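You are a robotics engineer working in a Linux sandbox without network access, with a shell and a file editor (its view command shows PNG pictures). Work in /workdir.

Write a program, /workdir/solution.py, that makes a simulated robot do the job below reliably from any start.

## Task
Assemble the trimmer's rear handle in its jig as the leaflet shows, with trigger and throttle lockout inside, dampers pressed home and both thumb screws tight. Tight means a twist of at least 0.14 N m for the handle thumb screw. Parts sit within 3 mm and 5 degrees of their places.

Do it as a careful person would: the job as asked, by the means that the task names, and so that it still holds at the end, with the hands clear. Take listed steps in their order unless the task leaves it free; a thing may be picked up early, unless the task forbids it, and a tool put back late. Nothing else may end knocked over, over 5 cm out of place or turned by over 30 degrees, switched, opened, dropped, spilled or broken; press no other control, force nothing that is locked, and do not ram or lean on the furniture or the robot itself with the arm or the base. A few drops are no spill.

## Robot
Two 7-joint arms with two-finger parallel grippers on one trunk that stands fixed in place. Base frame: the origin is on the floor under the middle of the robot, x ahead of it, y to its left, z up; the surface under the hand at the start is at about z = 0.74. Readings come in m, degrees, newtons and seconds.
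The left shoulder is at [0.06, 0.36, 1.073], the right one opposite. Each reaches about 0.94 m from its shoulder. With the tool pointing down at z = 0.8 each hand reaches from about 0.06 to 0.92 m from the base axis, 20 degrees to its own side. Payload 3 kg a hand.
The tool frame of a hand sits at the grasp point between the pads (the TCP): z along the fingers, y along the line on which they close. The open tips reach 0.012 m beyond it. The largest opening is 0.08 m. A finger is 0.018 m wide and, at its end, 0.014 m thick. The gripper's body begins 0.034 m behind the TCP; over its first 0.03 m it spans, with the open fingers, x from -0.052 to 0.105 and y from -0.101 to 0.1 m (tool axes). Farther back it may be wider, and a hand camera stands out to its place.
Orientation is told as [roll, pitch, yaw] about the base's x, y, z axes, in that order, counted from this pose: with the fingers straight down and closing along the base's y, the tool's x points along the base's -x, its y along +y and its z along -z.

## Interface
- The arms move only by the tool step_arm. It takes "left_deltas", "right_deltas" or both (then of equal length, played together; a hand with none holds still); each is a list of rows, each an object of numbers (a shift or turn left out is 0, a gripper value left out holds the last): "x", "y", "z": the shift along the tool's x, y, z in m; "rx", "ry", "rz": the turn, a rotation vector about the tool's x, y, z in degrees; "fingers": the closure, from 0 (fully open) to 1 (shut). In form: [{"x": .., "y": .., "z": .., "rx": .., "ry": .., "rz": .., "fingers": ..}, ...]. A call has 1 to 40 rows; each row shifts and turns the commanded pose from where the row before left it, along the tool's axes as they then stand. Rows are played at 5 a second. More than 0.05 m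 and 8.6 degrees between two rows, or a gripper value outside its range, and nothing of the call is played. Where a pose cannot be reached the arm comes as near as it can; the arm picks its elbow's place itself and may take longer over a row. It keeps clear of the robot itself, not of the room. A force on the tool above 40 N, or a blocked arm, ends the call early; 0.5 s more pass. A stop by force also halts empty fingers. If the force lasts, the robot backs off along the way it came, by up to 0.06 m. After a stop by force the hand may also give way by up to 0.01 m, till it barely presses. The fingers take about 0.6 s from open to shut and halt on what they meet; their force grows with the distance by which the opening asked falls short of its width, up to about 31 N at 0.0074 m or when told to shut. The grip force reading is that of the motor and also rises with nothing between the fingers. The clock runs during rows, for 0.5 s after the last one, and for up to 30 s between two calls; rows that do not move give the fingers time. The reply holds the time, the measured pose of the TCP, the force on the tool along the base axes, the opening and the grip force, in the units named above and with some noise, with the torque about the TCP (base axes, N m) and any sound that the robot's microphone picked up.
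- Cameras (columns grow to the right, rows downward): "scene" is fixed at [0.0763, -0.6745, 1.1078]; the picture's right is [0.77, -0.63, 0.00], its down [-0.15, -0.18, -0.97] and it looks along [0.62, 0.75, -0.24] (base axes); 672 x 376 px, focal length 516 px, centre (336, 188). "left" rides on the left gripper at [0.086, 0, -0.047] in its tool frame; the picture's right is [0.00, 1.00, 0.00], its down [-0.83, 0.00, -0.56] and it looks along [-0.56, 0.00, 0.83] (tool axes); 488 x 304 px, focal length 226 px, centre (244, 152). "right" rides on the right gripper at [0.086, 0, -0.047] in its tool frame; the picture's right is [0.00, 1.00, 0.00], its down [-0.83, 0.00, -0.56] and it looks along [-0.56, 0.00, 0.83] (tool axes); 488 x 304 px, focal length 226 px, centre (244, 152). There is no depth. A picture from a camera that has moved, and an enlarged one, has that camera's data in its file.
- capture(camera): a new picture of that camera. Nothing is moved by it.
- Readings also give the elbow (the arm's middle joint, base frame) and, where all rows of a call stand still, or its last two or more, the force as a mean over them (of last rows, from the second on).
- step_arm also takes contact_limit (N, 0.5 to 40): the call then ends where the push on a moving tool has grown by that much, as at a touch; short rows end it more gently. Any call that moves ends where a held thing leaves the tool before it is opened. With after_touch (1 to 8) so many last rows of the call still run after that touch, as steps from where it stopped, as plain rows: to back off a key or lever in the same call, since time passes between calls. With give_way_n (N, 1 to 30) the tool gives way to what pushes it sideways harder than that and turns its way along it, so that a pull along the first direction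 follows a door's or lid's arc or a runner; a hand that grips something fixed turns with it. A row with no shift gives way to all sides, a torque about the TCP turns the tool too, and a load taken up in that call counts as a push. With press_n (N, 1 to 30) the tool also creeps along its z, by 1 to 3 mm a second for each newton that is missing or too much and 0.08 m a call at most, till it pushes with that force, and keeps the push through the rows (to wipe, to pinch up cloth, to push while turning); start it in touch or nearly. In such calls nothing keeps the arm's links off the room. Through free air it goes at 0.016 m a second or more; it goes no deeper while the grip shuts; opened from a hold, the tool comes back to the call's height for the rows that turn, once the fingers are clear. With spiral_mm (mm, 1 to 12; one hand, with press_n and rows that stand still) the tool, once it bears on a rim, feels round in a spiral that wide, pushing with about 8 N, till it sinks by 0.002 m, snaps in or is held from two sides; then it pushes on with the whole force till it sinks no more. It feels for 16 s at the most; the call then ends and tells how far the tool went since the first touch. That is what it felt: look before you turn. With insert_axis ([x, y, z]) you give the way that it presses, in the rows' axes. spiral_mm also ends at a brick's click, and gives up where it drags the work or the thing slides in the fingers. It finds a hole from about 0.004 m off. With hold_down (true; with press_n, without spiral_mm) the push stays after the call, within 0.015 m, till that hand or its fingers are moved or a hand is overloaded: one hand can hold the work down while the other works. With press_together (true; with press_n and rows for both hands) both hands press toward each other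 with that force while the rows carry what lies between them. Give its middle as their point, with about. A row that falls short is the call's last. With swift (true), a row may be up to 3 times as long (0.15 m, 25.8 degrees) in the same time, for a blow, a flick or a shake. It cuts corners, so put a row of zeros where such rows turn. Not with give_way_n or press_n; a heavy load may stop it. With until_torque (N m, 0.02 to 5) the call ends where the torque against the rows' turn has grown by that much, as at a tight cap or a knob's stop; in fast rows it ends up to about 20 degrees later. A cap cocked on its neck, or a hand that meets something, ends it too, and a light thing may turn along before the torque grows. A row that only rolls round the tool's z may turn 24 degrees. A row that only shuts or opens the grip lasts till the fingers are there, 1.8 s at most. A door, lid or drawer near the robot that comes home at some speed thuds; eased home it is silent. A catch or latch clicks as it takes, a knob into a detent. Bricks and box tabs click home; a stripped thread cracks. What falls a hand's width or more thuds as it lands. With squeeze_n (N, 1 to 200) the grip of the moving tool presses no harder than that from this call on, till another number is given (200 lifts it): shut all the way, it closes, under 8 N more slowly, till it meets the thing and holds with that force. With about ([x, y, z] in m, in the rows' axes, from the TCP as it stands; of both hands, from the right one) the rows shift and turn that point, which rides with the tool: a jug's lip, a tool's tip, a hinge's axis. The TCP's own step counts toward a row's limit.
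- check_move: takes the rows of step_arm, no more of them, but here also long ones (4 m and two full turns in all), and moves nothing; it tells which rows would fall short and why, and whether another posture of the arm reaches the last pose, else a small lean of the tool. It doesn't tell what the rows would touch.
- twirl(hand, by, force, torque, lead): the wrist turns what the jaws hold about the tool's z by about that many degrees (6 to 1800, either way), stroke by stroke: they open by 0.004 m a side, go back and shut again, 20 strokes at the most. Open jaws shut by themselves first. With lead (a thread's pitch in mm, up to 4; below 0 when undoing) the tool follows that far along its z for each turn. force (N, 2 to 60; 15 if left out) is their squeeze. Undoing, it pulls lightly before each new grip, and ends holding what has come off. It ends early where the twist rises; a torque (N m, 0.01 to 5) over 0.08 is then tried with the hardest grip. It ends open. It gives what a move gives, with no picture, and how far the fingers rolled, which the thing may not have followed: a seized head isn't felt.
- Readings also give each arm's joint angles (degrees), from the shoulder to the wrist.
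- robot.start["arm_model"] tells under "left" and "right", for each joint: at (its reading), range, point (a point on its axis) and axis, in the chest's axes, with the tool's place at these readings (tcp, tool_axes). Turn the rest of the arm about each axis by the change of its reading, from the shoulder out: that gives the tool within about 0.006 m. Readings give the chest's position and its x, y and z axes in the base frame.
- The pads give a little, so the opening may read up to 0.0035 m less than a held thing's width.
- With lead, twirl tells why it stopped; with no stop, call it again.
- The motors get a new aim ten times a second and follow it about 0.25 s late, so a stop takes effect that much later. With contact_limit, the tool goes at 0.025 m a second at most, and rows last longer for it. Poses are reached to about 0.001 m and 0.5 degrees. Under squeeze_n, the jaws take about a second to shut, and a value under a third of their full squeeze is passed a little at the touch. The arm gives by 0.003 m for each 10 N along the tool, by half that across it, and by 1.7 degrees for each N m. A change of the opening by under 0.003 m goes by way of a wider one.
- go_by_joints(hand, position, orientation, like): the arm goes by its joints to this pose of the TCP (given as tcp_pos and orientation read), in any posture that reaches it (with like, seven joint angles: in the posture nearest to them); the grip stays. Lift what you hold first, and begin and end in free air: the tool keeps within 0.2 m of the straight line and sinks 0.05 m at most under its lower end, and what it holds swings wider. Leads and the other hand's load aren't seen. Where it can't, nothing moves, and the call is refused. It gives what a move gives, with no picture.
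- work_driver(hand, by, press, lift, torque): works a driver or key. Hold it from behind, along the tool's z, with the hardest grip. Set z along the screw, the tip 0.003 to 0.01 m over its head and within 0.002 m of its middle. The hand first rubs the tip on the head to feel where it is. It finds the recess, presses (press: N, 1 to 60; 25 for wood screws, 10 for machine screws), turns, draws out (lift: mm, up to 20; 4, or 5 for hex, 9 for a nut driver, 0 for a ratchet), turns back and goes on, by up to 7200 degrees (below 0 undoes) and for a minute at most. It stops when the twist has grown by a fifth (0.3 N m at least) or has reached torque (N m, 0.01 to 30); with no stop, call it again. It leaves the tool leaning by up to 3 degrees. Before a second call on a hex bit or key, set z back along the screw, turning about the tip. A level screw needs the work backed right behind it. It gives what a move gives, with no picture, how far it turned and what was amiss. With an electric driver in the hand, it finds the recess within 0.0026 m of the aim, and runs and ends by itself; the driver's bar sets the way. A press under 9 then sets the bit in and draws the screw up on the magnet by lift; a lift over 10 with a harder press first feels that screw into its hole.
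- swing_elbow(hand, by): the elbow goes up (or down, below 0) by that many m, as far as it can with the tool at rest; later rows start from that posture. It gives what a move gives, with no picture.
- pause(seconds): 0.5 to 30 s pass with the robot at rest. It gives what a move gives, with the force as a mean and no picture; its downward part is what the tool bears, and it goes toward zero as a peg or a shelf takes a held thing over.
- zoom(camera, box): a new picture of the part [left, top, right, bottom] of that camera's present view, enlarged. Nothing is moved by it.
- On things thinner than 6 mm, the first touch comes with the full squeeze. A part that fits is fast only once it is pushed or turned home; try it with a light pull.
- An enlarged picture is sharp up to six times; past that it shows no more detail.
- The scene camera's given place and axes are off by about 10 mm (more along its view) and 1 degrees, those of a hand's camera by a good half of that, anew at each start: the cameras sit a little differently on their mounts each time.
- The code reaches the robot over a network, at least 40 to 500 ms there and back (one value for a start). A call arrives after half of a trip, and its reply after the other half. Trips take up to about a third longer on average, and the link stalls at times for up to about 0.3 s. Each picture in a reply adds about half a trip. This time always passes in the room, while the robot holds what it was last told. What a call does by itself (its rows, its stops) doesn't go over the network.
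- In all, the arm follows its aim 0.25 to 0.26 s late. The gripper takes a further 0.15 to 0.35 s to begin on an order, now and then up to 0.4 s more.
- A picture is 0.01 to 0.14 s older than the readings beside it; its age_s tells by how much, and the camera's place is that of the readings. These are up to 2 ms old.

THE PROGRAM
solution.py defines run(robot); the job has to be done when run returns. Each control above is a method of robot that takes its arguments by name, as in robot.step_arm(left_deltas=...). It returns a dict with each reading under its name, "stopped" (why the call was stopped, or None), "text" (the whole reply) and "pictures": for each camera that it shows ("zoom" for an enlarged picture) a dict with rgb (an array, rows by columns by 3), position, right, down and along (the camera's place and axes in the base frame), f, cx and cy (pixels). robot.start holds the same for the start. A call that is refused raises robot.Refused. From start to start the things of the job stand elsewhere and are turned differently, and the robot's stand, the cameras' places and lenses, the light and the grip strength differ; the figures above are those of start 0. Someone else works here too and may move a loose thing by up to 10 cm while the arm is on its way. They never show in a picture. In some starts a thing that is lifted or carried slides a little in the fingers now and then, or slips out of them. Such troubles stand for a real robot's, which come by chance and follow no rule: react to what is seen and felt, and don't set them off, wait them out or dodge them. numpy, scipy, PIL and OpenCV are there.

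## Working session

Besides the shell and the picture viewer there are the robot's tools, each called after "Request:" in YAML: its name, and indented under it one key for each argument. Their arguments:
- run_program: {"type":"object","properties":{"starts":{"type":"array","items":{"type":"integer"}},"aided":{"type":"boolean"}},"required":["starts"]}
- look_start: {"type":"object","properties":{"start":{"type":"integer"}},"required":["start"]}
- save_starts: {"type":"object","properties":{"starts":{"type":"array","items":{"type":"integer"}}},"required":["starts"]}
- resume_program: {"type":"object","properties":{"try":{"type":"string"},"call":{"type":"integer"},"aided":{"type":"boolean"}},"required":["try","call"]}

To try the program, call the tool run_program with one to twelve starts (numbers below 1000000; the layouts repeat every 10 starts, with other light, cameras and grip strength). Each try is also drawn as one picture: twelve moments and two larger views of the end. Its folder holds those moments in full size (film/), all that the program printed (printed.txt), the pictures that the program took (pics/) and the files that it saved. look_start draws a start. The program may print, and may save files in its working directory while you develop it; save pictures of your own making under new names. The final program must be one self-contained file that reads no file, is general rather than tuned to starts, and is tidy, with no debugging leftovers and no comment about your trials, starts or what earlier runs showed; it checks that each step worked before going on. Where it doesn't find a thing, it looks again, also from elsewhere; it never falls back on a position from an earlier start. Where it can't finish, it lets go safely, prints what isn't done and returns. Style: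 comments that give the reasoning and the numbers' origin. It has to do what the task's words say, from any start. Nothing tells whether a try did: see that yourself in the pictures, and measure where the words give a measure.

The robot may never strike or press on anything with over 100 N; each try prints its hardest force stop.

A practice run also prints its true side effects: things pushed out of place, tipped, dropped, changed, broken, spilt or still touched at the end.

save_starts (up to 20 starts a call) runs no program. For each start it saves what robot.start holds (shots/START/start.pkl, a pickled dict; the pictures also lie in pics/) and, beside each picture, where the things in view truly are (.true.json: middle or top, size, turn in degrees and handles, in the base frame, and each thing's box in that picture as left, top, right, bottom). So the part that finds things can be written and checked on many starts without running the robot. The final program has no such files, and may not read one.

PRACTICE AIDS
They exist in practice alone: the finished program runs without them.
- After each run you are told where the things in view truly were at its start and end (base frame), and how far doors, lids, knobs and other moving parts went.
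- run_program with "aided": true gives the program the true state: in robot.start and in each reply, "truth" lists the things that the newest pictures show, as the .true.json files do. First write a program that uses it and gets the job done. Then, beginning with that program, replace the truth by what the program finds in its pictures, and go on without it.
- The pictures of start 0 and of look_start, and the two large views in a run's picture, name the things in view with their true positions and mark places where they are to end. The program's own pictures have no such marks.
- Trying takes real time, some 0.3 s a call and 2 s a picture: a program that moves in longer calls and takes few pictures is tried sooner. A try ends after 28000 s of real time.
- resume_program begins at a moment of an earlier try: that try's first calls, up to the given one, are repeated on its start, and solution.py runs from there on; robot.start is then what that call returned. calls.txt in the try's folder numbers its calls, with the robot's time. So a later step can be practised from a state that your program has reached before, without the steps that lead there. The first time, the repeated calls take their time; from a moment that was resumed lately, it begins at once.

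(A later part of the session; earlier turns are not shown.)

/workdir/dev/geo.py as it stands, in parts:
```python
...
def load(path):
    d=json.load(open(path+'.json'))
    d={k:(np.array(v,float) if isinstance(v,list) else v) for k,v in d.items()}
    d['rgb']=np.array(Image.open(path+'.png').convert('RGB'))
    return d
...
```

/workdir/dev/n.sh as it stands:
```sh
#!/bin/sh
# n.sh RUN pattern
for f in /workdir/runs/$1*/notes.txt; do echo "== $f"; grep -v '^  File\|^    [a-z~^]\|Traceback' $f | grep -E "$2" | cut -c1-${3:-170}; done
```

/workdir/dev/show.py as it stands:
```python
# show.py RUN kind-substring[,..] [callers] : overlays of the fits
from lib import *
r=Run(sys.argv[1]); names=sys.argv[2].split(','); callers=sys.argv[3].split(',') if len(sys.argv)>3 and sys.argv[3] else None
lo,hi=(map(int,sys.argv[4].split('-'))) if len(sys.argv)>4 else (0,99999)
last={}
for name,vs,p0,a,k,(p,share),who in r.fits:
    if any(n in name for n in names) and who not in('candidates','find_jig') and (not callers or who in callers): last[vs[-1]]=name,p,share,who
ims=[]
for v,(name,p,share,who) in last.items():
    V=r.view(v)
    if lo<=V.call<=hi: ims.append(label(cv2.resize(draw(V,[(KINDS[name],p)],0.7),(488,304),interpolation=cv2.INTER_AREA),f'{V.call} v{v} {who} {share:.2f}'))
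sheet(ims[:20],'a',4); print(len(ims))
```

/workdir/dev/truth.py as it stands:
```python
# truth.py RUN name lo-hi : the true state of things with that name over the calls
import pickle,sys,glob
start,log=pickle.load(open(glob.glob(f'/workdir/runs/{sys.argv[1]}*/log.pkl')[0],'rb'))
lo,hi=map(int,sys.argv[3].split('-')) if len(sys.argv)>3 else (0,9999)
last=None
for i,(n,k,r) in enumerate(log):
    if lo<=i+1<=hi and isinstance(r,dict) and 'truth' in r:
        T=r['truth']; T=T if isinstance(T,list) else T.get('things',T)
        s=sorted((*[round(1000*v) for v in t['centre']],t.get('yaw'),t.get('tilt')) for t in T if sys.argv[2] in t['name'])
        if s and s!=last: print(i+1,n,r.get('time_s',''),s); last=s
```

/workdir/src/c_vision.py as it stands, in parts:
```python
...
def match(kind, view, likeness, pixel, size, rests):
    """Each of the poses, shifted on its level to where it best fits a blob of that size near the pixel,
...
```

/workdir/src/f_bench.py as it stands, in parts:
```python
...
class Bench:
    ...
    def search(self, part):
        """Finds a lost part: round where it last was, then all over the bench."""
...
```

View /workdir/pics/a.png

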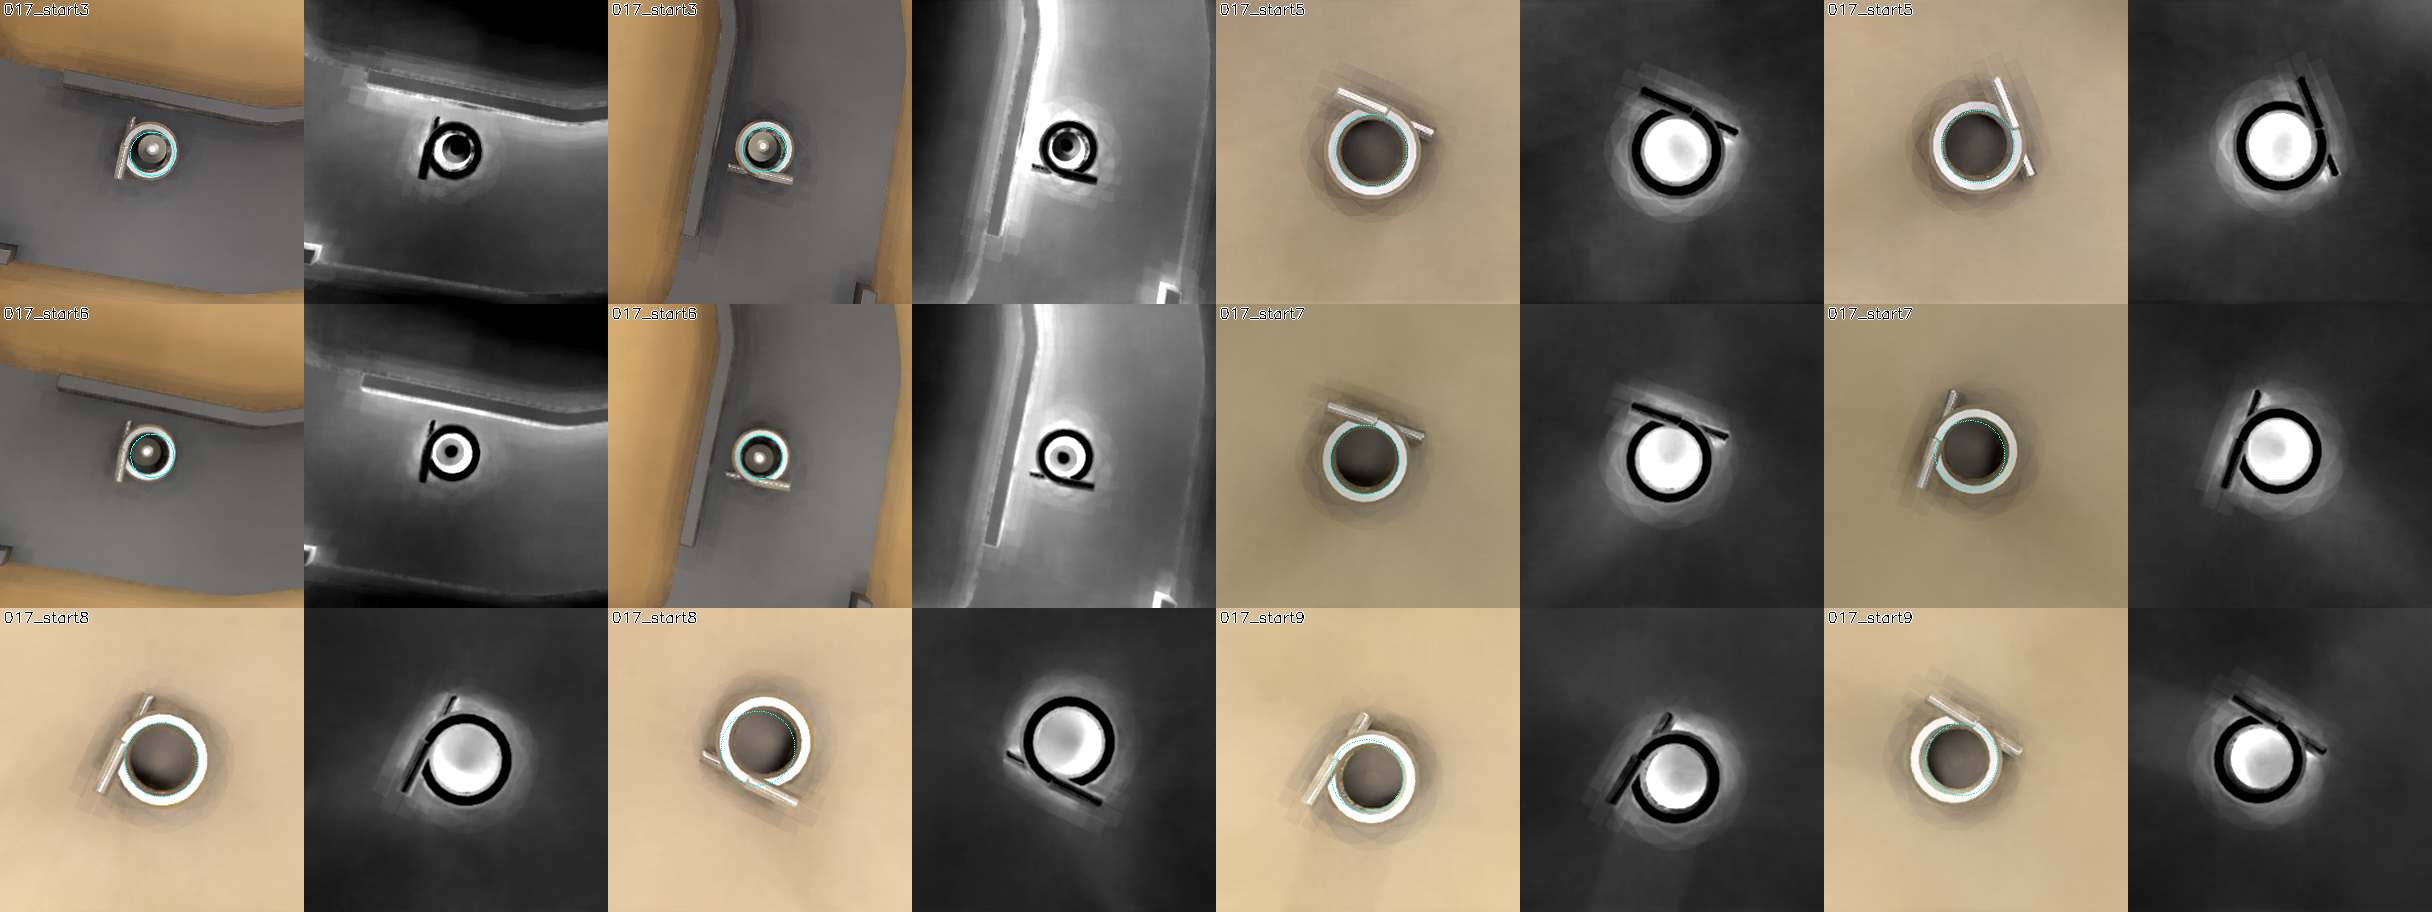

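```bash
cd /workdir/dev; cat > slips.py <<'E'
# slips.py RUNPREFIX : each loss of a held part, with the truth after it
import pickle,sys,glob,re
for d in sorted(glob.glob(f'/workdir/runs/{sys.argv[1]}*/')):
    try: start,log=pickle.load(open(d+'log.pkl','rb'))
    except Exception: continue
    kind=None; grips=0
    for l in open(d+'notes.txt'):
        m=re.match(r'\s*(\d+) plan (.*?) (left|right) .*pitch (\S+)',l)
        if m: kind,side,pitch=m.group(2,3,4)
        if ' in hand' in l: took=int(l.split()[0]); grips+=1
        if 'slipped' in l or 'SLID' in l:
            c=int(l.split()[0]); T=lambda i:next(e[2]['time_s'] for e in log[i::-1] if isinstance(e[2],dict) and 'time_s' in e[2])
            key={'upper shell':'upper handle','throttle lockout':'lockout'}.get(kind,kind)
            after=next(([(*[round(1000*v) for v in t['centre']],t.get('yaw'),t.get('tilt')) for t in e[2]['truth'] if key in t['name']] for e in log[c+1:] if isinstance(e[2],dict) and any(key in t['name'] for t in e[2].get('truth',[]))),None)
            r=next(e[2] for e in log[c-1::-1] if isinstance(e[2],dict) and 'time_s' in e[2])
            print(d.split('/')[-2],c,'SLID' if 'SLID' in l else 'SLIP',kind,'pitch',pitch,f'+{T(c-1)-T(took):.0f}s',[round(1000*v) for v in r[side+'_tcp_pos']],after,r.get('heard') or '',(r['stopped'] or '')[:50])
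    print(d.split('/')[-2],'grips',grips)
E
python3 slips.py 017; python3 slips.py 014
```

```text
017_start1 113 SLID damper pitch 2.56 +9s [772, -86, 799] [(662, 107, 749, -43.0, 0), (772, -86, 785, -109.0, 7)]  
017_start1 118 SLID damper pitch 2.56 +16s [772, -86, 789] [(662, 107, 749, -43.0, 0), (771, -85, 785, -100.0, 4)]  stopped in row 10 (right hand): it sank and bears 
017_start1 234 SLID damper pitch 1.86 +41s [773, -79, 813] [(662, 107, 749, -43.0, 0), (773, -80, 773, 8.0, 1)]  
017_start1 grips 8
017_start2 grips 0
017_start3 182 SLID cable guide pitch 0.01 +15s [752, -246, 782] [(751, -252, 765, -90.0, 0)]  stopped in row 10 (right hand): it sank and bears 
017_start3 grips 6
017_start5 177 SLID cable guide pitch 0.00 +4s [752, -96, 811] [(750, -103, 778, -90.0, 1)]  
017_start5 185 SLID cable guide pitch 0.00 +12s [750, -96, 783] [(750, -102, 765, -90.0, 0)]  
017_start5 285 SLIP return spring pitch 36.00 +2s [790, 47, 839] None  stopped in row 10 (left hand): the held thing left
017_start5 grips 6
017_start6 73 SLIP damper pitch 0.00 +3s [770, -232, 838] [(711, -400, 749, 109.0, 0), (696, -251, 761, -172.0, 0)]  stopped in row 13 (right hand): the held thing lef
017_start6 179 SLIP cable guide pitch 0.00 +3s [667, -151, 838] [(637, -114, 749, -41.0, 0)]  stopped in row 13 (right hand): the held thing lef
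017_start6 215 SLIP cable guide pitch -0.00 +2s [602, -116, 840] [(632, -112, 749, -55.0, 0)]  stopped in row 9 (left hand): the held thing left 
017_start6 grips 8
017_start7 134 SLID cable guide pitch 0.00 +12s [749, -296, 781] [(749, -302, 765, -90.0, 0)]  stopped in row 9 (right hand): the force on the to
017_start7 grips 13
017_start8 185 SLID cable guide pitch 0.00 +15s [750, -195, 782] [(693, -247, 749, -179.0, 0)]  stopped in row 9 (right hand): the force on the to
017_start8 187 SLIP cable guide pitch 0.00 +23s [686, -253, 798] [(693, -247, 749, -179.0, 0)]  stopped in row 21 (right hand): the held thing lef
017_start8 grips 6
017_start9 186 SLID stop switch pitch -6.00 +26s [805, -180, 780] [(808, -184, 765, -137.0, 0)]  
017_start9 275 SLIP return spring pitch 6.00 +5s [796, -106, 818] [(741, -79, 757, -97.0, 90)]  stopped in row 19 (right hand): the held thing lef
017_start9 grips 5
014_start3 151 SLID cable guide pitch 0.00 +14s [750, -247, 781] [(750, -253, 765, -89.0, 0)]  stopped in row 10 (right hand): the force on the t
014_start3 grips 4
014_start5 135 SLIP damper pitch 18.00 +13s [724, -84, 802] [(727, -85, 767, 30.0, 0), (774, -85, 766, -67.0, 0)]  stopped in row 1 (right hand): the held thing left
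014_start5 grips 2
```

```bash
cd /workdir/dev; python3 - <<'E'
import pickle,glob,re
for run in ('017_start2','017_start6'):
    start,log=pickle.load(open(f'/workdir/runs/{run}/log.pkl','rb'))
    n=0
    for l in open(f'/workdir/runs/{run}/notes.txt'):
        if 'short' in l and n<3:
            n+=1
            c=int(l.split()[0])
            for i in range(c-3,c):
                nm,k,r=log[i]
                if nm=='step_arm': print(run,i+1,len(k.get('right_deltas',[])),r['right_tcp_pos'],r['right_orientation'],r['right_joint angles'],[t[:230] for t in r['text'].split('\n') if 'right hand' in t])
E
grep -n "" ../runs/017_start3/notes.txt | awk '/plan cable/{p=1} p&&n<42{print;n++}' | cut -d: -f2- | cut -c1-170
```

```text
017_start2 141 9 [0.8153, -0.1681, 0.8795] [-0.1, 3.7, 93.0] [163.6, -88.5, -90.0, 53.1, -91.9, 92.9, -56.4] ['right hand out of reach, approached as far as the arm can: row 7 (row 7: joint 1 at its end (1 is at the shoulder); short by 0.016 m and 6.0 degrees)']
017_start2 142 2 [0.8141, -0.1659, 0.8799] [-0.1, 3.8, 92.1] [163.6, -88.4, -90.0, 53.4, -91.9, 92.9, -55.2] ['right hand out of reach, approached as far as the arm can: row 1 (row 1: joint 1 at its end (1 is at the shoulder); short by 0.016 m and 6.0 degrees)']
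017_start2 143 2 [0.8141, -0.166, 0.8798] [-0.1, 3.8, 92.1] [163.6, -88.4, -90.0, 53.4, -91.9, 92.9, -55.2] ['right hand out of reach, approached as far as the arm can: row 1 (row 1: joint 1 at its end (1 is at the shoulder); short by 0.015 m and 5.0 degrees)']
017_start6 456 10 [0.7852, -0.0841, 0.8554] [-0.2, 4.6, 168.6] [163.6, -91.6, -90.0, 63.3, -95.3, 86.8, -121.5] ['right hand out of reach, approached as far as the arm can: row 7 (row 7: joint 1 at its end (1 is at the shoulder); short by 0.003 m and 3.0 degrees)']
017_start6 457 3 [0.7851, -0.0854, 0.8555] [-0.2, 4.6, 168.6] [163.4, -91.6, -90.0, 63.5, -95.3, 86.8, -121.5] ['right hand out of reach, approached as far as the arm can: row 1 (row 1: joint 1 at its end (1 is at the shoulder); short by 0.005 m and 5.0 degrees)']
017_start6 458 3 [0.7858, -0.0857, 0.8553] [-0.1, 4.1, 168.1] [163.9, -91.6, -89.9, 62.5, -94.9, 87.1, -121.6] ['right hand out of reach, approached as far as the arm can: row 1 (row 1: joint 1 at its end (1 is at the shoulder); short by 0.005 m and 4.0 degrees)']
017_start6 528 10 [0.7826, -0.0845, 0.856] [0.2, 3.7, 168.1] [163.9, -90.4, -91.4, 62.9, -93.0, 86.8, -121.2] ['right hand out of reach, approached as far as the arm can: row 8 (row 8: joint 1 at its end (1 is at the shoulder); short by 0.007 m and 6.0 degrees)']
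017_start6 529 3 [0.7826, -0.0847, 0.8566] [0.1, 3.9, 167.6] [163.8, -91.8, -89.2, 63.1, -95.4, 88.0, -120.7] ['right hand out of reach, approached as far as the arm can: row 1 (row 1: joint 1 at its end (1 is at the shoulder); short by 0.005 m and 4.0 degrees)']
017_start6 530 3 [0.7827, -0.0849, 0.8566] [0.2, 3.8, 167.6] [163.8, -91.8, -89.3, 62.9, -95.3, 88.0, -120.8] ['right hand out of reach, approached as far as the arm can: row 1 (row 1: joint 1 at its end (1 is at the shoulder); short by 0.005 m and 4.0 degrees)']
017_start6 555 10 [0.807, -0.138, 0.8597] [0.2, 0.7, 160.1] [163.7, -87.5, -95.5, 55.6, -85.5, 86.7, -121.0] ['right hand out of reach, approached as far as the arm can: row 8 (row 8: joint 1 at its end (1 is at the shoulder); short by 0.004 m and 4.0 degrees)']
017_start6 556 2 [0.806, -0.1373, 0.8596] [0.3, 0.4, 159.7] [163.8, -89.4, -92.0, 55.2, -88.8, 88.7, -120.7] ['right hand out of reach, approached as far as the arm can: row 1 (row 1: joint 1 at its end (1 is at the shoulder); short by 0.004 m and 4.0 degrees)']
017_start6 557 2 [0.8064, -0.1377, 0.8595] [0.2, 0.4, 159.8] [163.8, -89.4, -92.0, 55.1, -88.9, 88.7, -120.8] ['right hand out of reach, approached as far as the arm can: row 1 (row 1: joint 1 at its end (1 is at the shoulder); short by 0.006 m and 4.0 degrees)']
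118 plan cable guide right direct cost 2.37 pitch 0.00 -0.00 yaw 90.00 grip [0 0 25.1] stretch 480.03 616.27
120   measured cable guide 1 [616.61 -314.81 740.32 -0 -0 -13.13] change [0.98 1.25 0.04] 0.95
120 plan cable guide right direct cost 1.50 pitch 0.00 -0.00 yaw 90.00 grip [0 0 25.1] stretch 481.07 616.27
122     lower [0.71 -1.41 0.02] [0.7, 0.7, -0.4] None None
123   measured cable guide 2 [616.69 -314.89 740.39 -0 0 -12.97] change [0.07 -0.08 0.06] 0.42
126   shut 10.80 29.10 [0.3, 0.4, 0.0]
127   in hand [-0.17 -0.95 0.16 -0.04 -0.13 -1.1] 1.00
130   hold [0 0] 0.76 0.76 fit [0.53 0.09 -0.48 0.22 0.05 0.09] 1.00 10.80
133   hold [0 0] 0.74 0.74 fit [-0.05 0.11 -0.22 0.47 0.87 0.07] 0.92 10.80
133   aligned [-0.2 -0.29 -0.26] 0.21
134     lower [-1.27 -0.03 -8.87] [-0.3, -0.2, 1.1] stopped in row 6 (right hand): the force None
135     pressed 12 {} [-1.7, -0.6, 11.0] None 
136   hold [0 0.28] 0.57 0.64 fit [-0.81 -0.04 0.52 0.32 -1.32 0.15] 0.73 10.80
136   gap 5.87 [-2.47 -0.03 -5.87]
141   hold [0 0] 0.69 0.69 fit [-0.09 0.07 -0.33 0.32 1.4 -0.04] 0.97 10.80
141   aligned [0.32 0.01 0.73] 0.28
142     lower [-0.07 0.17 -8.87] [0.2, -1.4, -0.1] stopped in row 7 (right hand): the force None
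143     pressed 12 {} [-1.2, -1.6, 13.8] None 
144   hold [0 0.14] 0.40 0.41 fit [0.3 -0.21 -0.39 -0.18 0.08 -0.14] 0.70 10.80
144   gap 5.57 [-1.67 0.17 -5.57]
148   hold [0 0] 0.56 0.56 fit [0.18 0.03 -0.48 -0.14 0.85 0.25] 0.83 10.80
148   aligned [0.21 0.03 0.93] 0.41
149     lower [0.43 0.27 -7.97] [0.4, -0.3, -0.6] stopped in row 7 (right hand): the force None
150     pressed 12 {} [-1.2, 0.6, 10.7] None 
151   hold [0 0.14] 0.38 0.39 fit [0.37 -0.15 -0.37 -0.32 -0.21 -0.03] 0.71 10.80
151   gap 5.77 [-0.57 0.07 -5.77]
153 TROUBLE the cable guide doesn't go in
156   hold [0.14 0.14] 0.48 0.51 fit [0.76 0.18 -0.9 -0.08 1.01 0.54] 0.95 10.80
158     lower [-0.14 -0.75 -5.73] [-0.4, 0.2, 0.1] stopped in row 6 (right hand): the force None
162 plan cable guide right direct cost 1.50 pitch 0.01 -0.00 yaw 90.00 grip [0 0 25.1] stretch 481.55 616.27
164   measured cable guide 1 [616.45 -316.55 740.43 -0.01 0 -12.54] change [-0.62 -2.16 0.02] 0.96
164 plan cable guide right direct cost 1.50 pitch 0.01 -0.00 yaw 90.00 grip [0 0 25.1] stretch 480.77 616.27
166     lower [-0.75 -0.55 -0.67] [0.3, 0.0, 0.5] None None
167   measured cable guide 2 [616.47 -316.66 740.59 -0.01 0 -12.43] change [0.01 -0.1 0.16] 0.47
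171   shut 10.90 28.80 [-0.1, 0.2, -0.6]
172   in hand [0.05 -1.31 0.58 -0.13 -0.38 0.37] 0.99
175   hold [0 0] 0.75 0.75 fit [0.62 -0.12 -0.55 -0.23 0.07 -0.1] 1.00 10.90
179   hold [0 0] 0.75 0.75 fit [-0.03 -0.04 -0.26 0.14 0.88 -0.26] 0.95 10.90
179   aligned [-0.42 0.16 -0.14] 0.17
180     lower [-0.1 0.35 -9.04] [0.8, -0.5, -0.2] stopped in row 7 (right hand): the force None
181     pressed 12 {'spiral_mm': 3} [0.2, 0.2, 1.2] None d): it sank and bears again, or is held from two sides; the commanded pose is now the measured one
182   hold [-0.96 0.14] 0.27 0.36 fit [-0.02 -0.08 -0.25 -0.09 -0.02 -0.03] 0.30 10.90
```

```bash
cd /workdir/dev; python3 - <<'E'
import pickle,glob,re
import numpy as np
for run in ('017_start2','017_start7'):
    start,log=pickle.load(open(f'/workdir/runs/{run}/log.pkl','rb'))
    last=None;n=0
    for i,(nm,k,r) in enumerate(log):
        if nm=='step_arm' and 'right_deltas' in k:
            j=np.array(r['right_joint angles'])
            if (last is None or np.abs(j-last)[[0,2]].max()>14) and n<32:
                print(run[-1],i+1,(1000*np.array(r['right_tcp_pos'])).round().astype(int),np.round(r['right_orientation']).astype(int),j.round().astype(int),(1000*np.array(r['right_elbow'])).round().astype(int)); last=j;n+=1
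E
python3 show.py 017_start3 guide "" 125-185
```

```text
2 1 [ 429 -467  942] [0 0 0] [ -8 -16  -8 158  -4  38 -14] [  52 -370 1397]
2 20 [ 637 -421  982] [  0  34 180] [ -25    6   22  140   20    0 -204] [ 171 -380 1381]
2 25 [ 775 -278  984] [   0   34 -180] [   7   24   -2  111  -14   11 -162] [ 262 -337 1328]
2 31 [ 638 -122  981] [   0   34 -180] [  44   12  -24  128  -40   11 -121] [ 186 -287 1368]
2 36 [ 772 -273  874] [   0   34 -174] [  -1   37    4  110  -29    0 -155] [ 316 -356 1274]
2 43 [ 815 -150  882] [ 0  4 87] [ 17  60  -1  53  -3  69 -69] [ 364 -270 1160]
2 47 [ 806 -130  880] [  0   4 -34] [ 25  62 -17  51  18  72  44] [ 356 -248 1156]
2 49 [ 426 -469  940] [  0   0 -33] [ 19 -19 -38 157 -18  40  30] [  36 -423 1391]
2 73 [ 746 -249  980] [  0  34 180] [  36   24  -26  117   14    8 -178] [ 241 -276 1332]
2 79 [607 -90 983] [   0   34 -180] [  91   20  -63  133   -2    8 -145] [ 133 -217 1360]
2 84 [ 772 -273  872] [   0   34 -173] [   8   37   -1  111    4   -2 -183] [ 313 -324 1278]
2 90 [ 814 -151  880] [ 0  4 86] [ 28  61 -22  54  16  69 -76] [ 354 -242 1162]
2 96 [ 430 -472  940] [  0   0 -33] [ 38 -26 -59 155 -33  44  40] [  23 -477 1377]
2 115 [ 578 -359  981] [  0  34 180] [  81  -38  -87  143  -90   28 -116] [ 113 -558 1328]
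2 121 [ 717 -219  983] [   0   34 -180] [ 128  -45 -108  114  -87   41 -113] [ 270 -505 1276]
2 135 [ 817 -139  883] [   0   10 -174] [ 161  -72 -116   67  -69   67 -144] [ 378 -391 1136]
2 141 [ 815 -168  880] [ 0  4 93] [164 -88 -90  53 -92  93 -56] [ 385 -373 1078]
2 144 [ 429 -471  942] [ 0  0 92] [ 64 -82 -78 150 -75  89 -57] [  -5 -677 1135]
7 1 [ 430 -470  940] [0 0 0] [ -7 -15 -10 157  -4  38 -13] [  53 -374 1399]
7 18 [ 637 -421  983] [   0   34 -180] [ -22    6   19  140   21    1 -205] [ 170 -376 1381]
7 23 [ 776 -280  982] [  0  34 180] [  11   25   -5  111   -9   10 -165] [ 263 -329 1323]
7 28 [ 637 -121  983] [  0  34 180] [  47   12  -27  128  -38   11 -122] [ 183 -287 1367]
7 33 [ 726 -270  866] [   0   34 -172] [   5   33   -2  119  -34   -7 -150] [ 303 -342 1294]
7 35 [ 770 -132  875] [   0   10 -172] [   5   45   16   86  -20   42 -158] [ 335 -310 1240]
7 39 [ 771 -133  876] [ 0 10 88] [ 23  51  -5  69  -6  64 -65] [ 337 -251 1207]
7 48 [ 429 -469  939] [0 0 0] [ 14 -18 -32 157 -16  38  -5] [  39 -414 1393]
7 63 [ 627 -181  823] [ 0  0 30] [ 32  31 -14 117  12  34 -21] [ 266 -258 1304]
7 73 [ 772 -284  815] [ 0  0 90] [  9  48  -3  84   3  48 -86] [ 348 -320 1223]
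7 87 [ 658 -544  825] [  0   0 149] [ -34   35   18  110  -16   38 -156] [ 278 -476 1288]
7 96 [ 724 -284  815] [ 0  0 89] [ -2  41  10  99  -9  41 -77] [ 328 -355 1258]
7 116 [ 681 -288  846] [   0   34 -173] [  22   35  -27  121  -65  -18 -113] [ 299 -303 1293]
7 118 [ 598 -437  826] [  0   0 157] [ -39   27   29  127  -25   32 -148] [ 248 -458 1323]
7 127 [ 749 -296  811] [ 0 -1  0] [ 4 44  1 93 -1 42  6] [ 337 -336 1243]
7 143 [ 591 -313  824] [ 0  0 90] [-12  23  16 130 -14  28 -76] [ 255 -382 1334]
7 170 [ 882 -300  864] [  0  34 121] [  8  62   2  56 -42  55 -90] [ 375 -312 1147]
7 172 [ 860 -338  893] [   0   34 -178] [ -20   50   24   86  -47   17 -150] [ 346 -430 1216]
7 184 [ 890 -327  840] [  0  16 142] [  -4   68   16   49  -31   55 -125] [ 384 -358 1118]
7 188 [ 900 -338  816] [  0 -24 -10] [ 5 64 -5 62 -3 30 16] [ 380 -338 1136]
7 200 [ 590 -237  788] [  0 -24 -46] [ 56  36 -38 134 -10   8  80] [ 237 -193 1290]
7 208 [ 548 -250  893] [   0   34 -167] [ -12   13   16  132 -140   -2  -49] [ 207 -368 1364]
7 213 [ 587 -262  898] [ 0 10 83] [  7  14   6 127 -16  43 -58] [ 216 -332 1357]
7 218 [ 549 -251  862] [   0   34 -167] [ -12   18   19  131 -152    1  -37] [ 234 -371 1351]
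7 222 [ 584 -250  842] [ 0 -2 43] [  9  20   3 132   1  27 -32] [ 242 -330 1344]
7 224 [ 549 -250  866] [   0   34 -168] [  -8   17   14  130 -150    0  -37] [ 230 -364 1352]
7 226 [ 582 -198  865] [  0  34 103] [ 21  23   4 120 -44  54 -45] [ 243 -280 1330]
7 228 [ 550 -251  893] [   0   34 -168] [  -6   13   12  131 -147   -3  -40] [ 212 -358 1362]
7 233 [ 589 -263  898] [ 0 10 83] [ 21  15  -9 127 -10  43 -62] [ 211 -312 1360]
7 238 [ 548 -251  862] [   0   34 -167] [  -6   17   13  130 -159    0  -28] [ 233 -357 1352]
7 240 [ 602 -246  840] [  0  -2 152] [ -29   30   39  124  -29   37 -121] [ 271 -416 1315]
7 242 [ 584 -249  842] [ 0 -2 43] [ -9  21  19 131 -12  28 -23] [ 247 -362 1344]
15
```

View /workdir/pics/a.png

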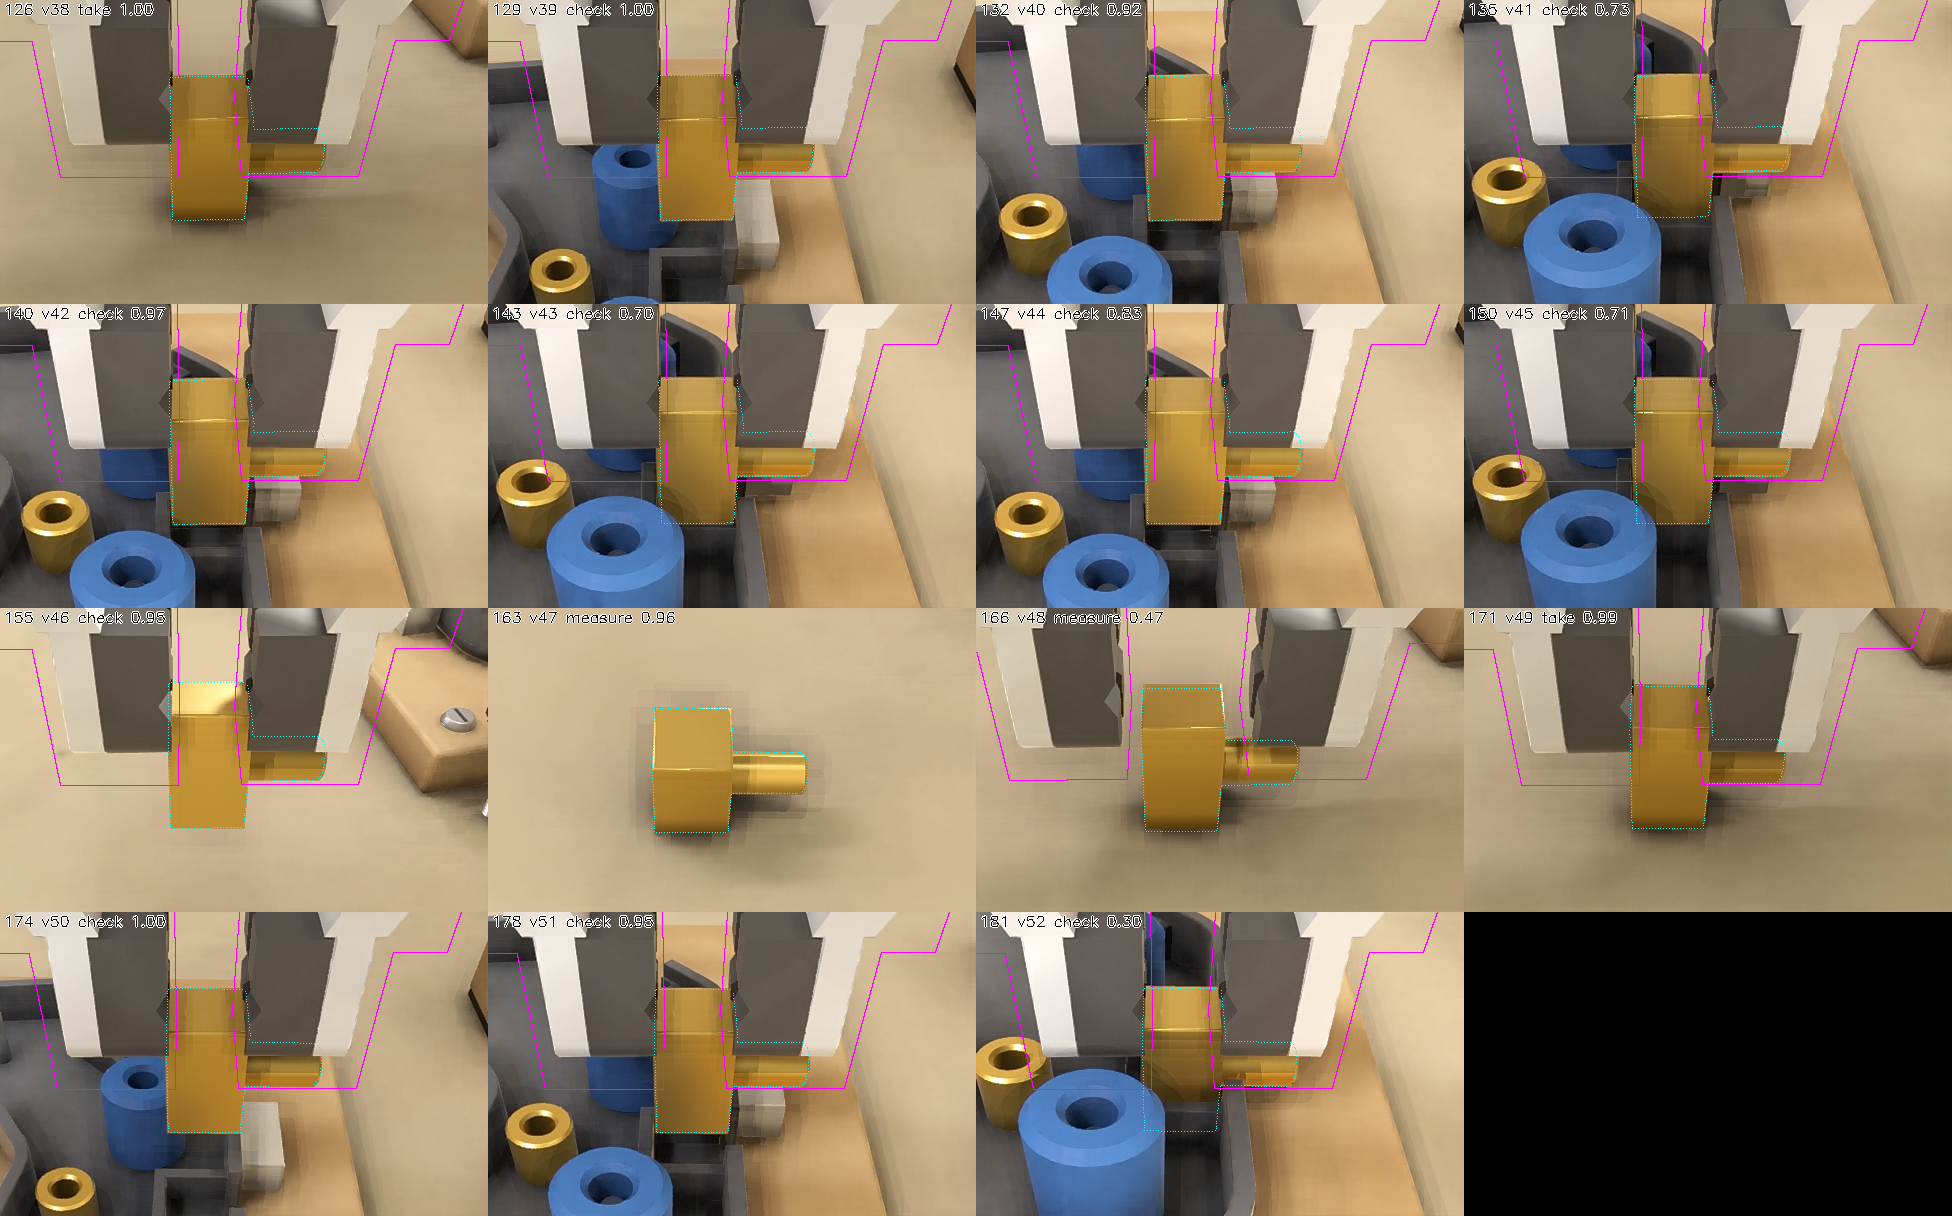

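```bash
cd /workdir/dev; python3 - <<'E'
import glob,re
for d in sorted(glob.glob('/workdir/runs/01[347]*/notes.txt')):
    kind=None;line=''
    for l in open(d):
        m=re.match(r'\s*(\d+) plan (.*?) (left|right) ',l)
        if m: kind=m.group(2)
        if ' aligned' in l: line=d.split('/')[-2][1:]+' '+kind+' '+l.split()[0]
        elif line and ' lower ' in l: line+=' lower '+re.search(r'\[.*?\]',l).group(0)+(' snap' if 'snap' in l else '')
        elif line and 'pressed' in l: line+=(' SPIRAL' if 'spiral' in l else ' press')+(' snap' if 'snap' in l else '')
        elif line and 'SLID' in l: line+=' SLID'
        elif line and ' gap ' in l:
            if 'start1' not in d or int(l.split()[0])<130: print(line,'gap',l.split('gap')[1].strip())
            line=''
E
./n.sh 017 "" | grep -B1 SLID | grep hold | cut -c1-120; python3 truth.py 017_start6 "return spring" 300-460 | cut -c1-100 | head -30;  awk '/sits stop switch/{p=1} p' ../runs/017_start6/notes.txt | head -16 | cut -c1-150
```

```text
14_start3 damper 88 lower [-0.8 0.37 -13.6] press snap gap -0.10 [-0.1 0.07 0.1]
14_start3 damper 117 lower [0.27 0.72 -15.2] SPIRAL snap gap -0.30 [1.27 0.32 0.3]
14_start3 cable guide 149 lower [-0.41 -0.16 -1.87] SLID gap -0.10 [-0.4 -0.09 0.1]
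14_start3 stop switch 175 lower [0.02 -0.08 -2.03] gap 0.03 [0.02 -0.08 -0.03]
14_start5 damper 84 lower [0.35 0.5 -2.24] snap gap 0.24 [0.35 0.5 -0.24]
17_start1 damper 84 lower [-0.15 -0.2 -16.42] SPIRAL snap gap -0.38 [-2.05 -1.7 0.38]
17_start1 damper 115 lower [-0.97 -0.74 -18.64] SPIRAL SLID gap 9.35 [-0.7 0.23 -9.35]
17_start1 damper 121 lower [-0.9 -0.97 -12.45] press gap 9.55 [-1.7 -1.27 -9.55]
17_start3 damper 81 lower [0.18 -0.74 -2.42] snap gap 0.42 [0.18 -0.74 -0.42]
17_start3 damper 105 lower [-0.6 -1.32 -13.46] press snap gap -0.04 [-0.6 -1.22 0.04]
17_start3 cable guide 133 lower [-1.27 -0.03 -8.87] press gap 5.87 [-2.47 -0.03 -5.87]
17_start3 cable guide 141 lower [-0.07 0.17 -8.87] press gap 5.57 [-1.67 0.17 -5.57]
17_start3 cable guide 148 lower [0.43 0.27 -7.97] press gap 5.77 [-0.57 0.07 -5.77]
17_start3 cable guide 179 lower [-0.1 0.35 -9.04] SPIRAL SLID gap 0.09 [-3.62 -0.67 -0.09]
17_start3 stop switch 212 lower [0.32 0.01 -9.21] SPIRAL gap 0.11 [-1.98 1.51 -0.11]
17_start3 return spring 261 lower [-0.24 -0.1 -2.18] gap 0.18 [-0.24 -0.1 -0.18]
17_start5 damper 84 lower [0.62 0.49 -14.68] press snap gap -0.22 [-0.38 1.09 0.22]
17_start5 damper 116 lower [-0.13 -1.14 -12.99] press snap gap -0.51 [-0.63 -1.24 0.51]
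17_start5 damper 151 lower [0.09 0.23 -21.03] SPIRAL snap gap 3.53 [-3.51 -1.67 -3.53]
17_start5 cable guide 183 lower [0.35 0.46 -2.03] SLID gap 0.77 [0.85 0.49 -0.77]
17_start5 stop switch 211 lower [-0.89 -0.77 -7.42] press gap -0.08 [-1.49 -1.57 0.08]
17_start6 damper 105 lower [0.45 -0.1 -14.46] press snap gap 0.16 [0.55 0.2 -0.16]
17_start6 damper 157 lower [0.19 -0.22 -2.34] snap gap 0.34 [0.19 -0.22 -0.34]
17_start6 cable guide 253 lower [-0.33 -0.21 -8.72] press gap -0.28 [-1.03 -0.51 0.28]
17_start6 stop switch 280 lower [-0.56 0.1 -2.14] gap 0.14 [-0.56 0.1 -0.14]
17_start6 return spring 309 lower [0.11 0.17 -3.74] press gap 1.64 [-1.39 -0.43 -1.64]
17_start7 damper 76 lower [0.22 -0.19 -1.66] snap gap -0.34 [0.22 -0.19 0.34]
17_start7 damper 107 lower [-1.17 -0.67 -1.14] snap gap -0.86 [-1.17 -0.67 0.86]
17_start7 cable guide 132 lower [-0.62 -0.22 -1.83] SLID gap -0.15 [-0.72 -0.33 0.15]
17_start7 stop switch 156 lower [-0.58 0.2 -2.21] gap 0.21 [-0.58 0.2 -0.21]
17_start7 return spring 325 lower [-0.89 -0.08 -2.18] gap 0.18 [-0.89 -0.08 -0.18]
17_start7 trigger 354 lower [-0.39 0.13 -1.99] gap -0.01 [-0.39 0.13 0.01]
17_start7 throttle lockout 400 lower [-0.87 -0.22 -1.89] gap -0.11 [-0.87 -0.22 0.11]
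17_start7 upper shell 452 lower [-0.57 -0.9 -10.34] SPIRAL gap -0.16 [1.33 1.9 0.16]
17_start7 thumb screw 483 lower [0.11 -0.36 -0.91] gap -1.09 [0.11 -0.36 1.09]
17_start7 thumb screw 515 lower [-0.27 -0.83 -0.44] gap -1.56 [-0.27 -0.83 1.56]
17_start8 damper 124 lower [-0.46 0.38 -13.42] press snap gap -0.18 [-0.76 0.78 0.18]
17_start8 damper 152 lower [-0.18 -0.1 -2.09] snap gap 0.09 [-0.18 -0.1 -0.09]
17_start8 cable guide 225 lower [0.01 -0.22 -1.96] gap -0.04 [0.01 -0.22 0.04]
17_start8 stop switch 252 lower [-1.47 0.34 -10.52] SPIRAL gap -0.08 [1.43 0.24 0.08]
17_start9 damper 81 lower [-0.75 -0.89 -1.81] snap gap -0.19 [-0.75 -0.89 0.19]
17_start9 damper 108 lower [-0.49 -0.12 -13.81] press snap gap 0.11 [-0.89 -0.52 -0.11]
17_start9 cable guide 142 lower [0.29 0.11 -2.1] gap 0.10 [0.29 0.11 -0.1]
17_start9 stop switch 176 lower [-0.82 -0.02 -8.87] press gap 6.67 [-1.32 -0.52 -6.67]
17_start9 stop switch 183 lower [-0.22 0.28 -8.97] press SLID gap -0.22 [-0.9 0.59 0.22]
113   hold [-0.15 -0.6] 0.39 0.48 fit [-0.21 -0.23 1.01 1.2 0.29 0.04] 0.97 16.40
118   hold [0 1.2] 0.41 0.61 fit [-0.09 0.11 -1.11 2.3 -2.18 0.19] 0.95 16.60
234   hold [-0.75 -0.9] 0.40 0.48 fit [-2.38 -0.52 2.74 1.73 3.28 -0.05] 0.72 15.70
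182   hold [-0.96 0.14] 0.27 0.36 fit [-0.02 -0.08 -0.25 -0.09 -0.02 -0.03] 0.30 10.90
177   hold [-0.14 -1.58] 0.20 0.61 fit [0.18 0.08 1.62 0.01 0.64 -0.09] 1.00 10.50
185   hold [0.72 0.43] 0.31 0.47 fit [-0.51 0.02 -0.73 -0.03 -0.04 -0.04] 0.26 10.50
134   hold [-0.86 -0.32] 0.26 0.37 fit [-0.1 0.11 -0.02 0.11 -0.02 0.03] 0.28 10.70
185   hold [0.83 0] 0.27 0.37 fit [-0.3 -0.05 -0.53 -0.14 -0.08 0.1] 0.24 10.60
186   hold [-0.41 4.82] 0.37 0.48 fit [0.3 -0.04 0.17 -0.54 -1.52 0.27] 0.36 19.00
300 zoom  [(773, -385, 749, -124.0, 0)]
301 step_arm 457.2 [(773, -385, 749, -119.0, 0)]
304 step_arm 459.8 [(773, -385, 772, -119.0, 0)]
305 step_arm 463.8 [(798, -155, 802, -84.0, 0)]
306 zoom  [(798, -154, 803, -84.0, 0)]
307 step_arm 465.0 [(797, -153, 786, -84.0, 1)]
308 step_arm 465.9 [(797, -155, 786, -84.0, 0)]
309 zoom  [(797, -154, 786, -84.0, 0)]
310 step_arm 469.6 [(797, -154, 765, -84.0, 0)]
311 step_arm 472.1 [(799, -154, 765, -84.0, 0)]
314 step_arm 475.3 [(798, -154, 765, -84.0, 0)]
290   sits stop switch [0.04 -0.82 1.74] 1.40 [-0.47 -0.2 1.3] time 442.50
295   spring [772.64 -384.54 740.06 0 -0 -122] 0.95 [-123.0, -122.5]
295 plan return spring right direct cost 1.52 pitch 0.00 -0.00 yaw -150.00 grip [0 0 23.5] stretch 633.40 683.06
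297   measured return spring 1 [772.51 -384.74 740.06 -0 -0 -122] change [-0.13 -0.2 0.01] 0.50
297 plan return spring right direct cost 0.91 pitch 0.00 -0.00 yaw -150.00 grip [0 0 23.5] stretch 633.28 683.06
299     lower [0.01 0.56 0.06] [0.2, 0.0, 0.6] None None
300   measured return spring 2 [772.38 -385.37 740.06 0 -0 -122] change [-0.13 -0.63 -0] 0.43
302   shut 9.30 34.70 [1.0, -0.2, -0.4]
303   in hand [-0.03 -0.15 0.28 -0.21 -0.16 0.02] 0.37
306   hold [0 -0.1] 0.59 0.60 fit [-4.72 -0.99 3.96 -4.53 16.09 0.45] 0.56 8.80
309   hold [0.1 -0.1] 0.57 0.60 fit [-4.51 -1 3.84 -4.63 16.66 0.53] 0.61 8.80
309   aligned [0 0.3 0.36] 0.21
310     lower [0.11 0.17 -3.74] [-0.2, 0.6, -0.1] stopped in row 14 (right hand): the forc None
311     pressed 12 {} [-2.8, -0.2, 11.8] None 
312   hold [0.19 -1.53] 0.60 0.64 fit [-0.53 -0.53 0.8 -1.8 3.34 -0.02] 0.36 8.80
312   gap 1.64 [-1.39 -0.43 -1.64]
```

```bash
cd /workdir/dev; cat > yawgrip.py <<'E'
# yawgrip.py RUNPREFIX name : true yaw before and after each grip, and the closing line in the part's frame
import pickle,sys,glob,re,numpy as np
from scipy.spatial.transform import Rotation as R
for d in sorted(glob.glob(f'/workdir/runs/{sys.argv[1]}*/')):
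    try: start,log=pickle.load(open(d+'log.pkl','rb'))
    except Exception: continue
    kind=None
    def tr(i,step,tcp):
        for e in log[i::step]:
            if isinstance(e[2],dict):
                T=[t for t in e[2].get('truth',[]) if sys.argv[2] in t['name'] and np.linalg.norm(np.array(t['centre'])[:2]-tcp[:2])<0.06]
                if T: return T[0]
    for l in open(d+'notes.txt'):
        m=re.match(r'\s*(\d+) plan (.*?) (left|right) .*pitch (\S+) .*grip (\[.*?\])',l)
        if m: kind,side,pitch,grip=m.group(2,3,4,5)
        if ' shut' in l and sys.argv[2] in kind:
            c=int(l.split()[0]); r=log[c-1][2]; tcp=np.array(r[side+'_tcp_pos'])
            y=R.from_euler('xyz',r[side+'_orientation'],degrees=True).apply([0,1,0]); a=np.degrees(np.arctan2(y[1],y[0]))
            b,t,t2=tr(c-3,-1,tcp),tr(c-1,1,tcp),tr(c+1,1,tcp)
            if b: print(d.split('/')[-2],c,'pitch',pitch,grip,'yaw',b['yaw'],t['yaw'],t2 and t2['yaw'],'tilt',t['tilt'],'line before %.0f after %.0f'%((a-b['yaw'])%180,(a-t['yaw'])%180),l.split()[2])
E
python3 yawgrip.py 01 "return spring"; python3 yawgrip.py 01 damper | cut -d' ' -f1,2,8-
```

```text
Traceback (most recent call last):
  File "/workdir/dev/yawgrip.py", line 13, in <module>
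    for l in open(d+'notes.txt'):
             ~~~~^^^^^^^^^^^^^^^
FileNotFoundError: [Errno 2] No such file or directory: '/workdir/runs/010_start0/notes.txt'
Traceback (most recent call last):
  File "/workdir/dev/yawgrip.py", line 13, in <module>
    for l in open(d+'notes.txt'):
             ~~~~^^^^^^^^^^^^^^^
FileNotFoundError: [Errno 2] No such file or directory: '/workdir/runs/010_start0/notes.txt'
```

```bash
cd /workdir/dev; python3 yawgrip.py "01[3-7]" "return spring"; python3 yawgrip.py "01[3-7]" damper | cut -d' ' -f1,2,8-
```

```text
017_start3 255 pitch 24.00 [2.03 -3.51 24.7] yaw -112.0 -109.0 -109.0 tilt 1 line before 30 after 27 8.80
017_start5 282 pitch 36.00 [2.8 2.8 16.98] yaw 138.0 138.0 138.0 tilt 0 line before 133 after 133 9.70
017_start6 302 pitch 0.00 [0 0 23.5] yaw -124.0 -119.0 -119.0 tilt 0 line before 122 after 117 9.30
017_start7 197 pitch -24.00 [-3.19 0.58 16.77] yaw -150.0 -150.0 -150.0 tilt 0 line before 49 after 49 10.00
017_start7 316 pitch 0.00 [0 0 23.5] yaw 175.0 175.0 175.0 tilt 0 line before 1 after 1 9.90
017_start8 276 pitch 36.00 [-1.02 -3.82 16.98] yaw -93.0 -90.0 -90.0 tilt 0 line before 166 after 163 9.10
017_start9 272 pitch 6.00 [0.25 -0.92 24.01] yaw -144.0 -145.0 -145.0 tilt 1 line before 16 after 17 9.20
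014_start3 80 yaw -1.0 -2.0 -2.0 tilt 0 line before 151 after 152 16.10
014_start3 108 yaw -50.0 -50.0 -50.0 tilt 0 line before 110 after 110 16.00
014_start5 71 yaw 148.0 145.0 145.0 tilt 0 line before 153 after 156 15.70Traceback (most recent call last):
  File "/workdir/dev/yawgrip.py", line 20, in <module>
    if b: print(d.split('/')[-2],c,'pitch',pitch,grip,'yaw',b['yaw'],t['yaw'],t2 and t2['yaw'],'tilt',t['tilt'],'line before %.0f after %.0f'%((a-b['yaw'])%180,(a-t['yaw'])%180),l.split()[2])
                                                                     ~^^^^^^^
TypeError: 'NoneType' object is not subscriptable
```

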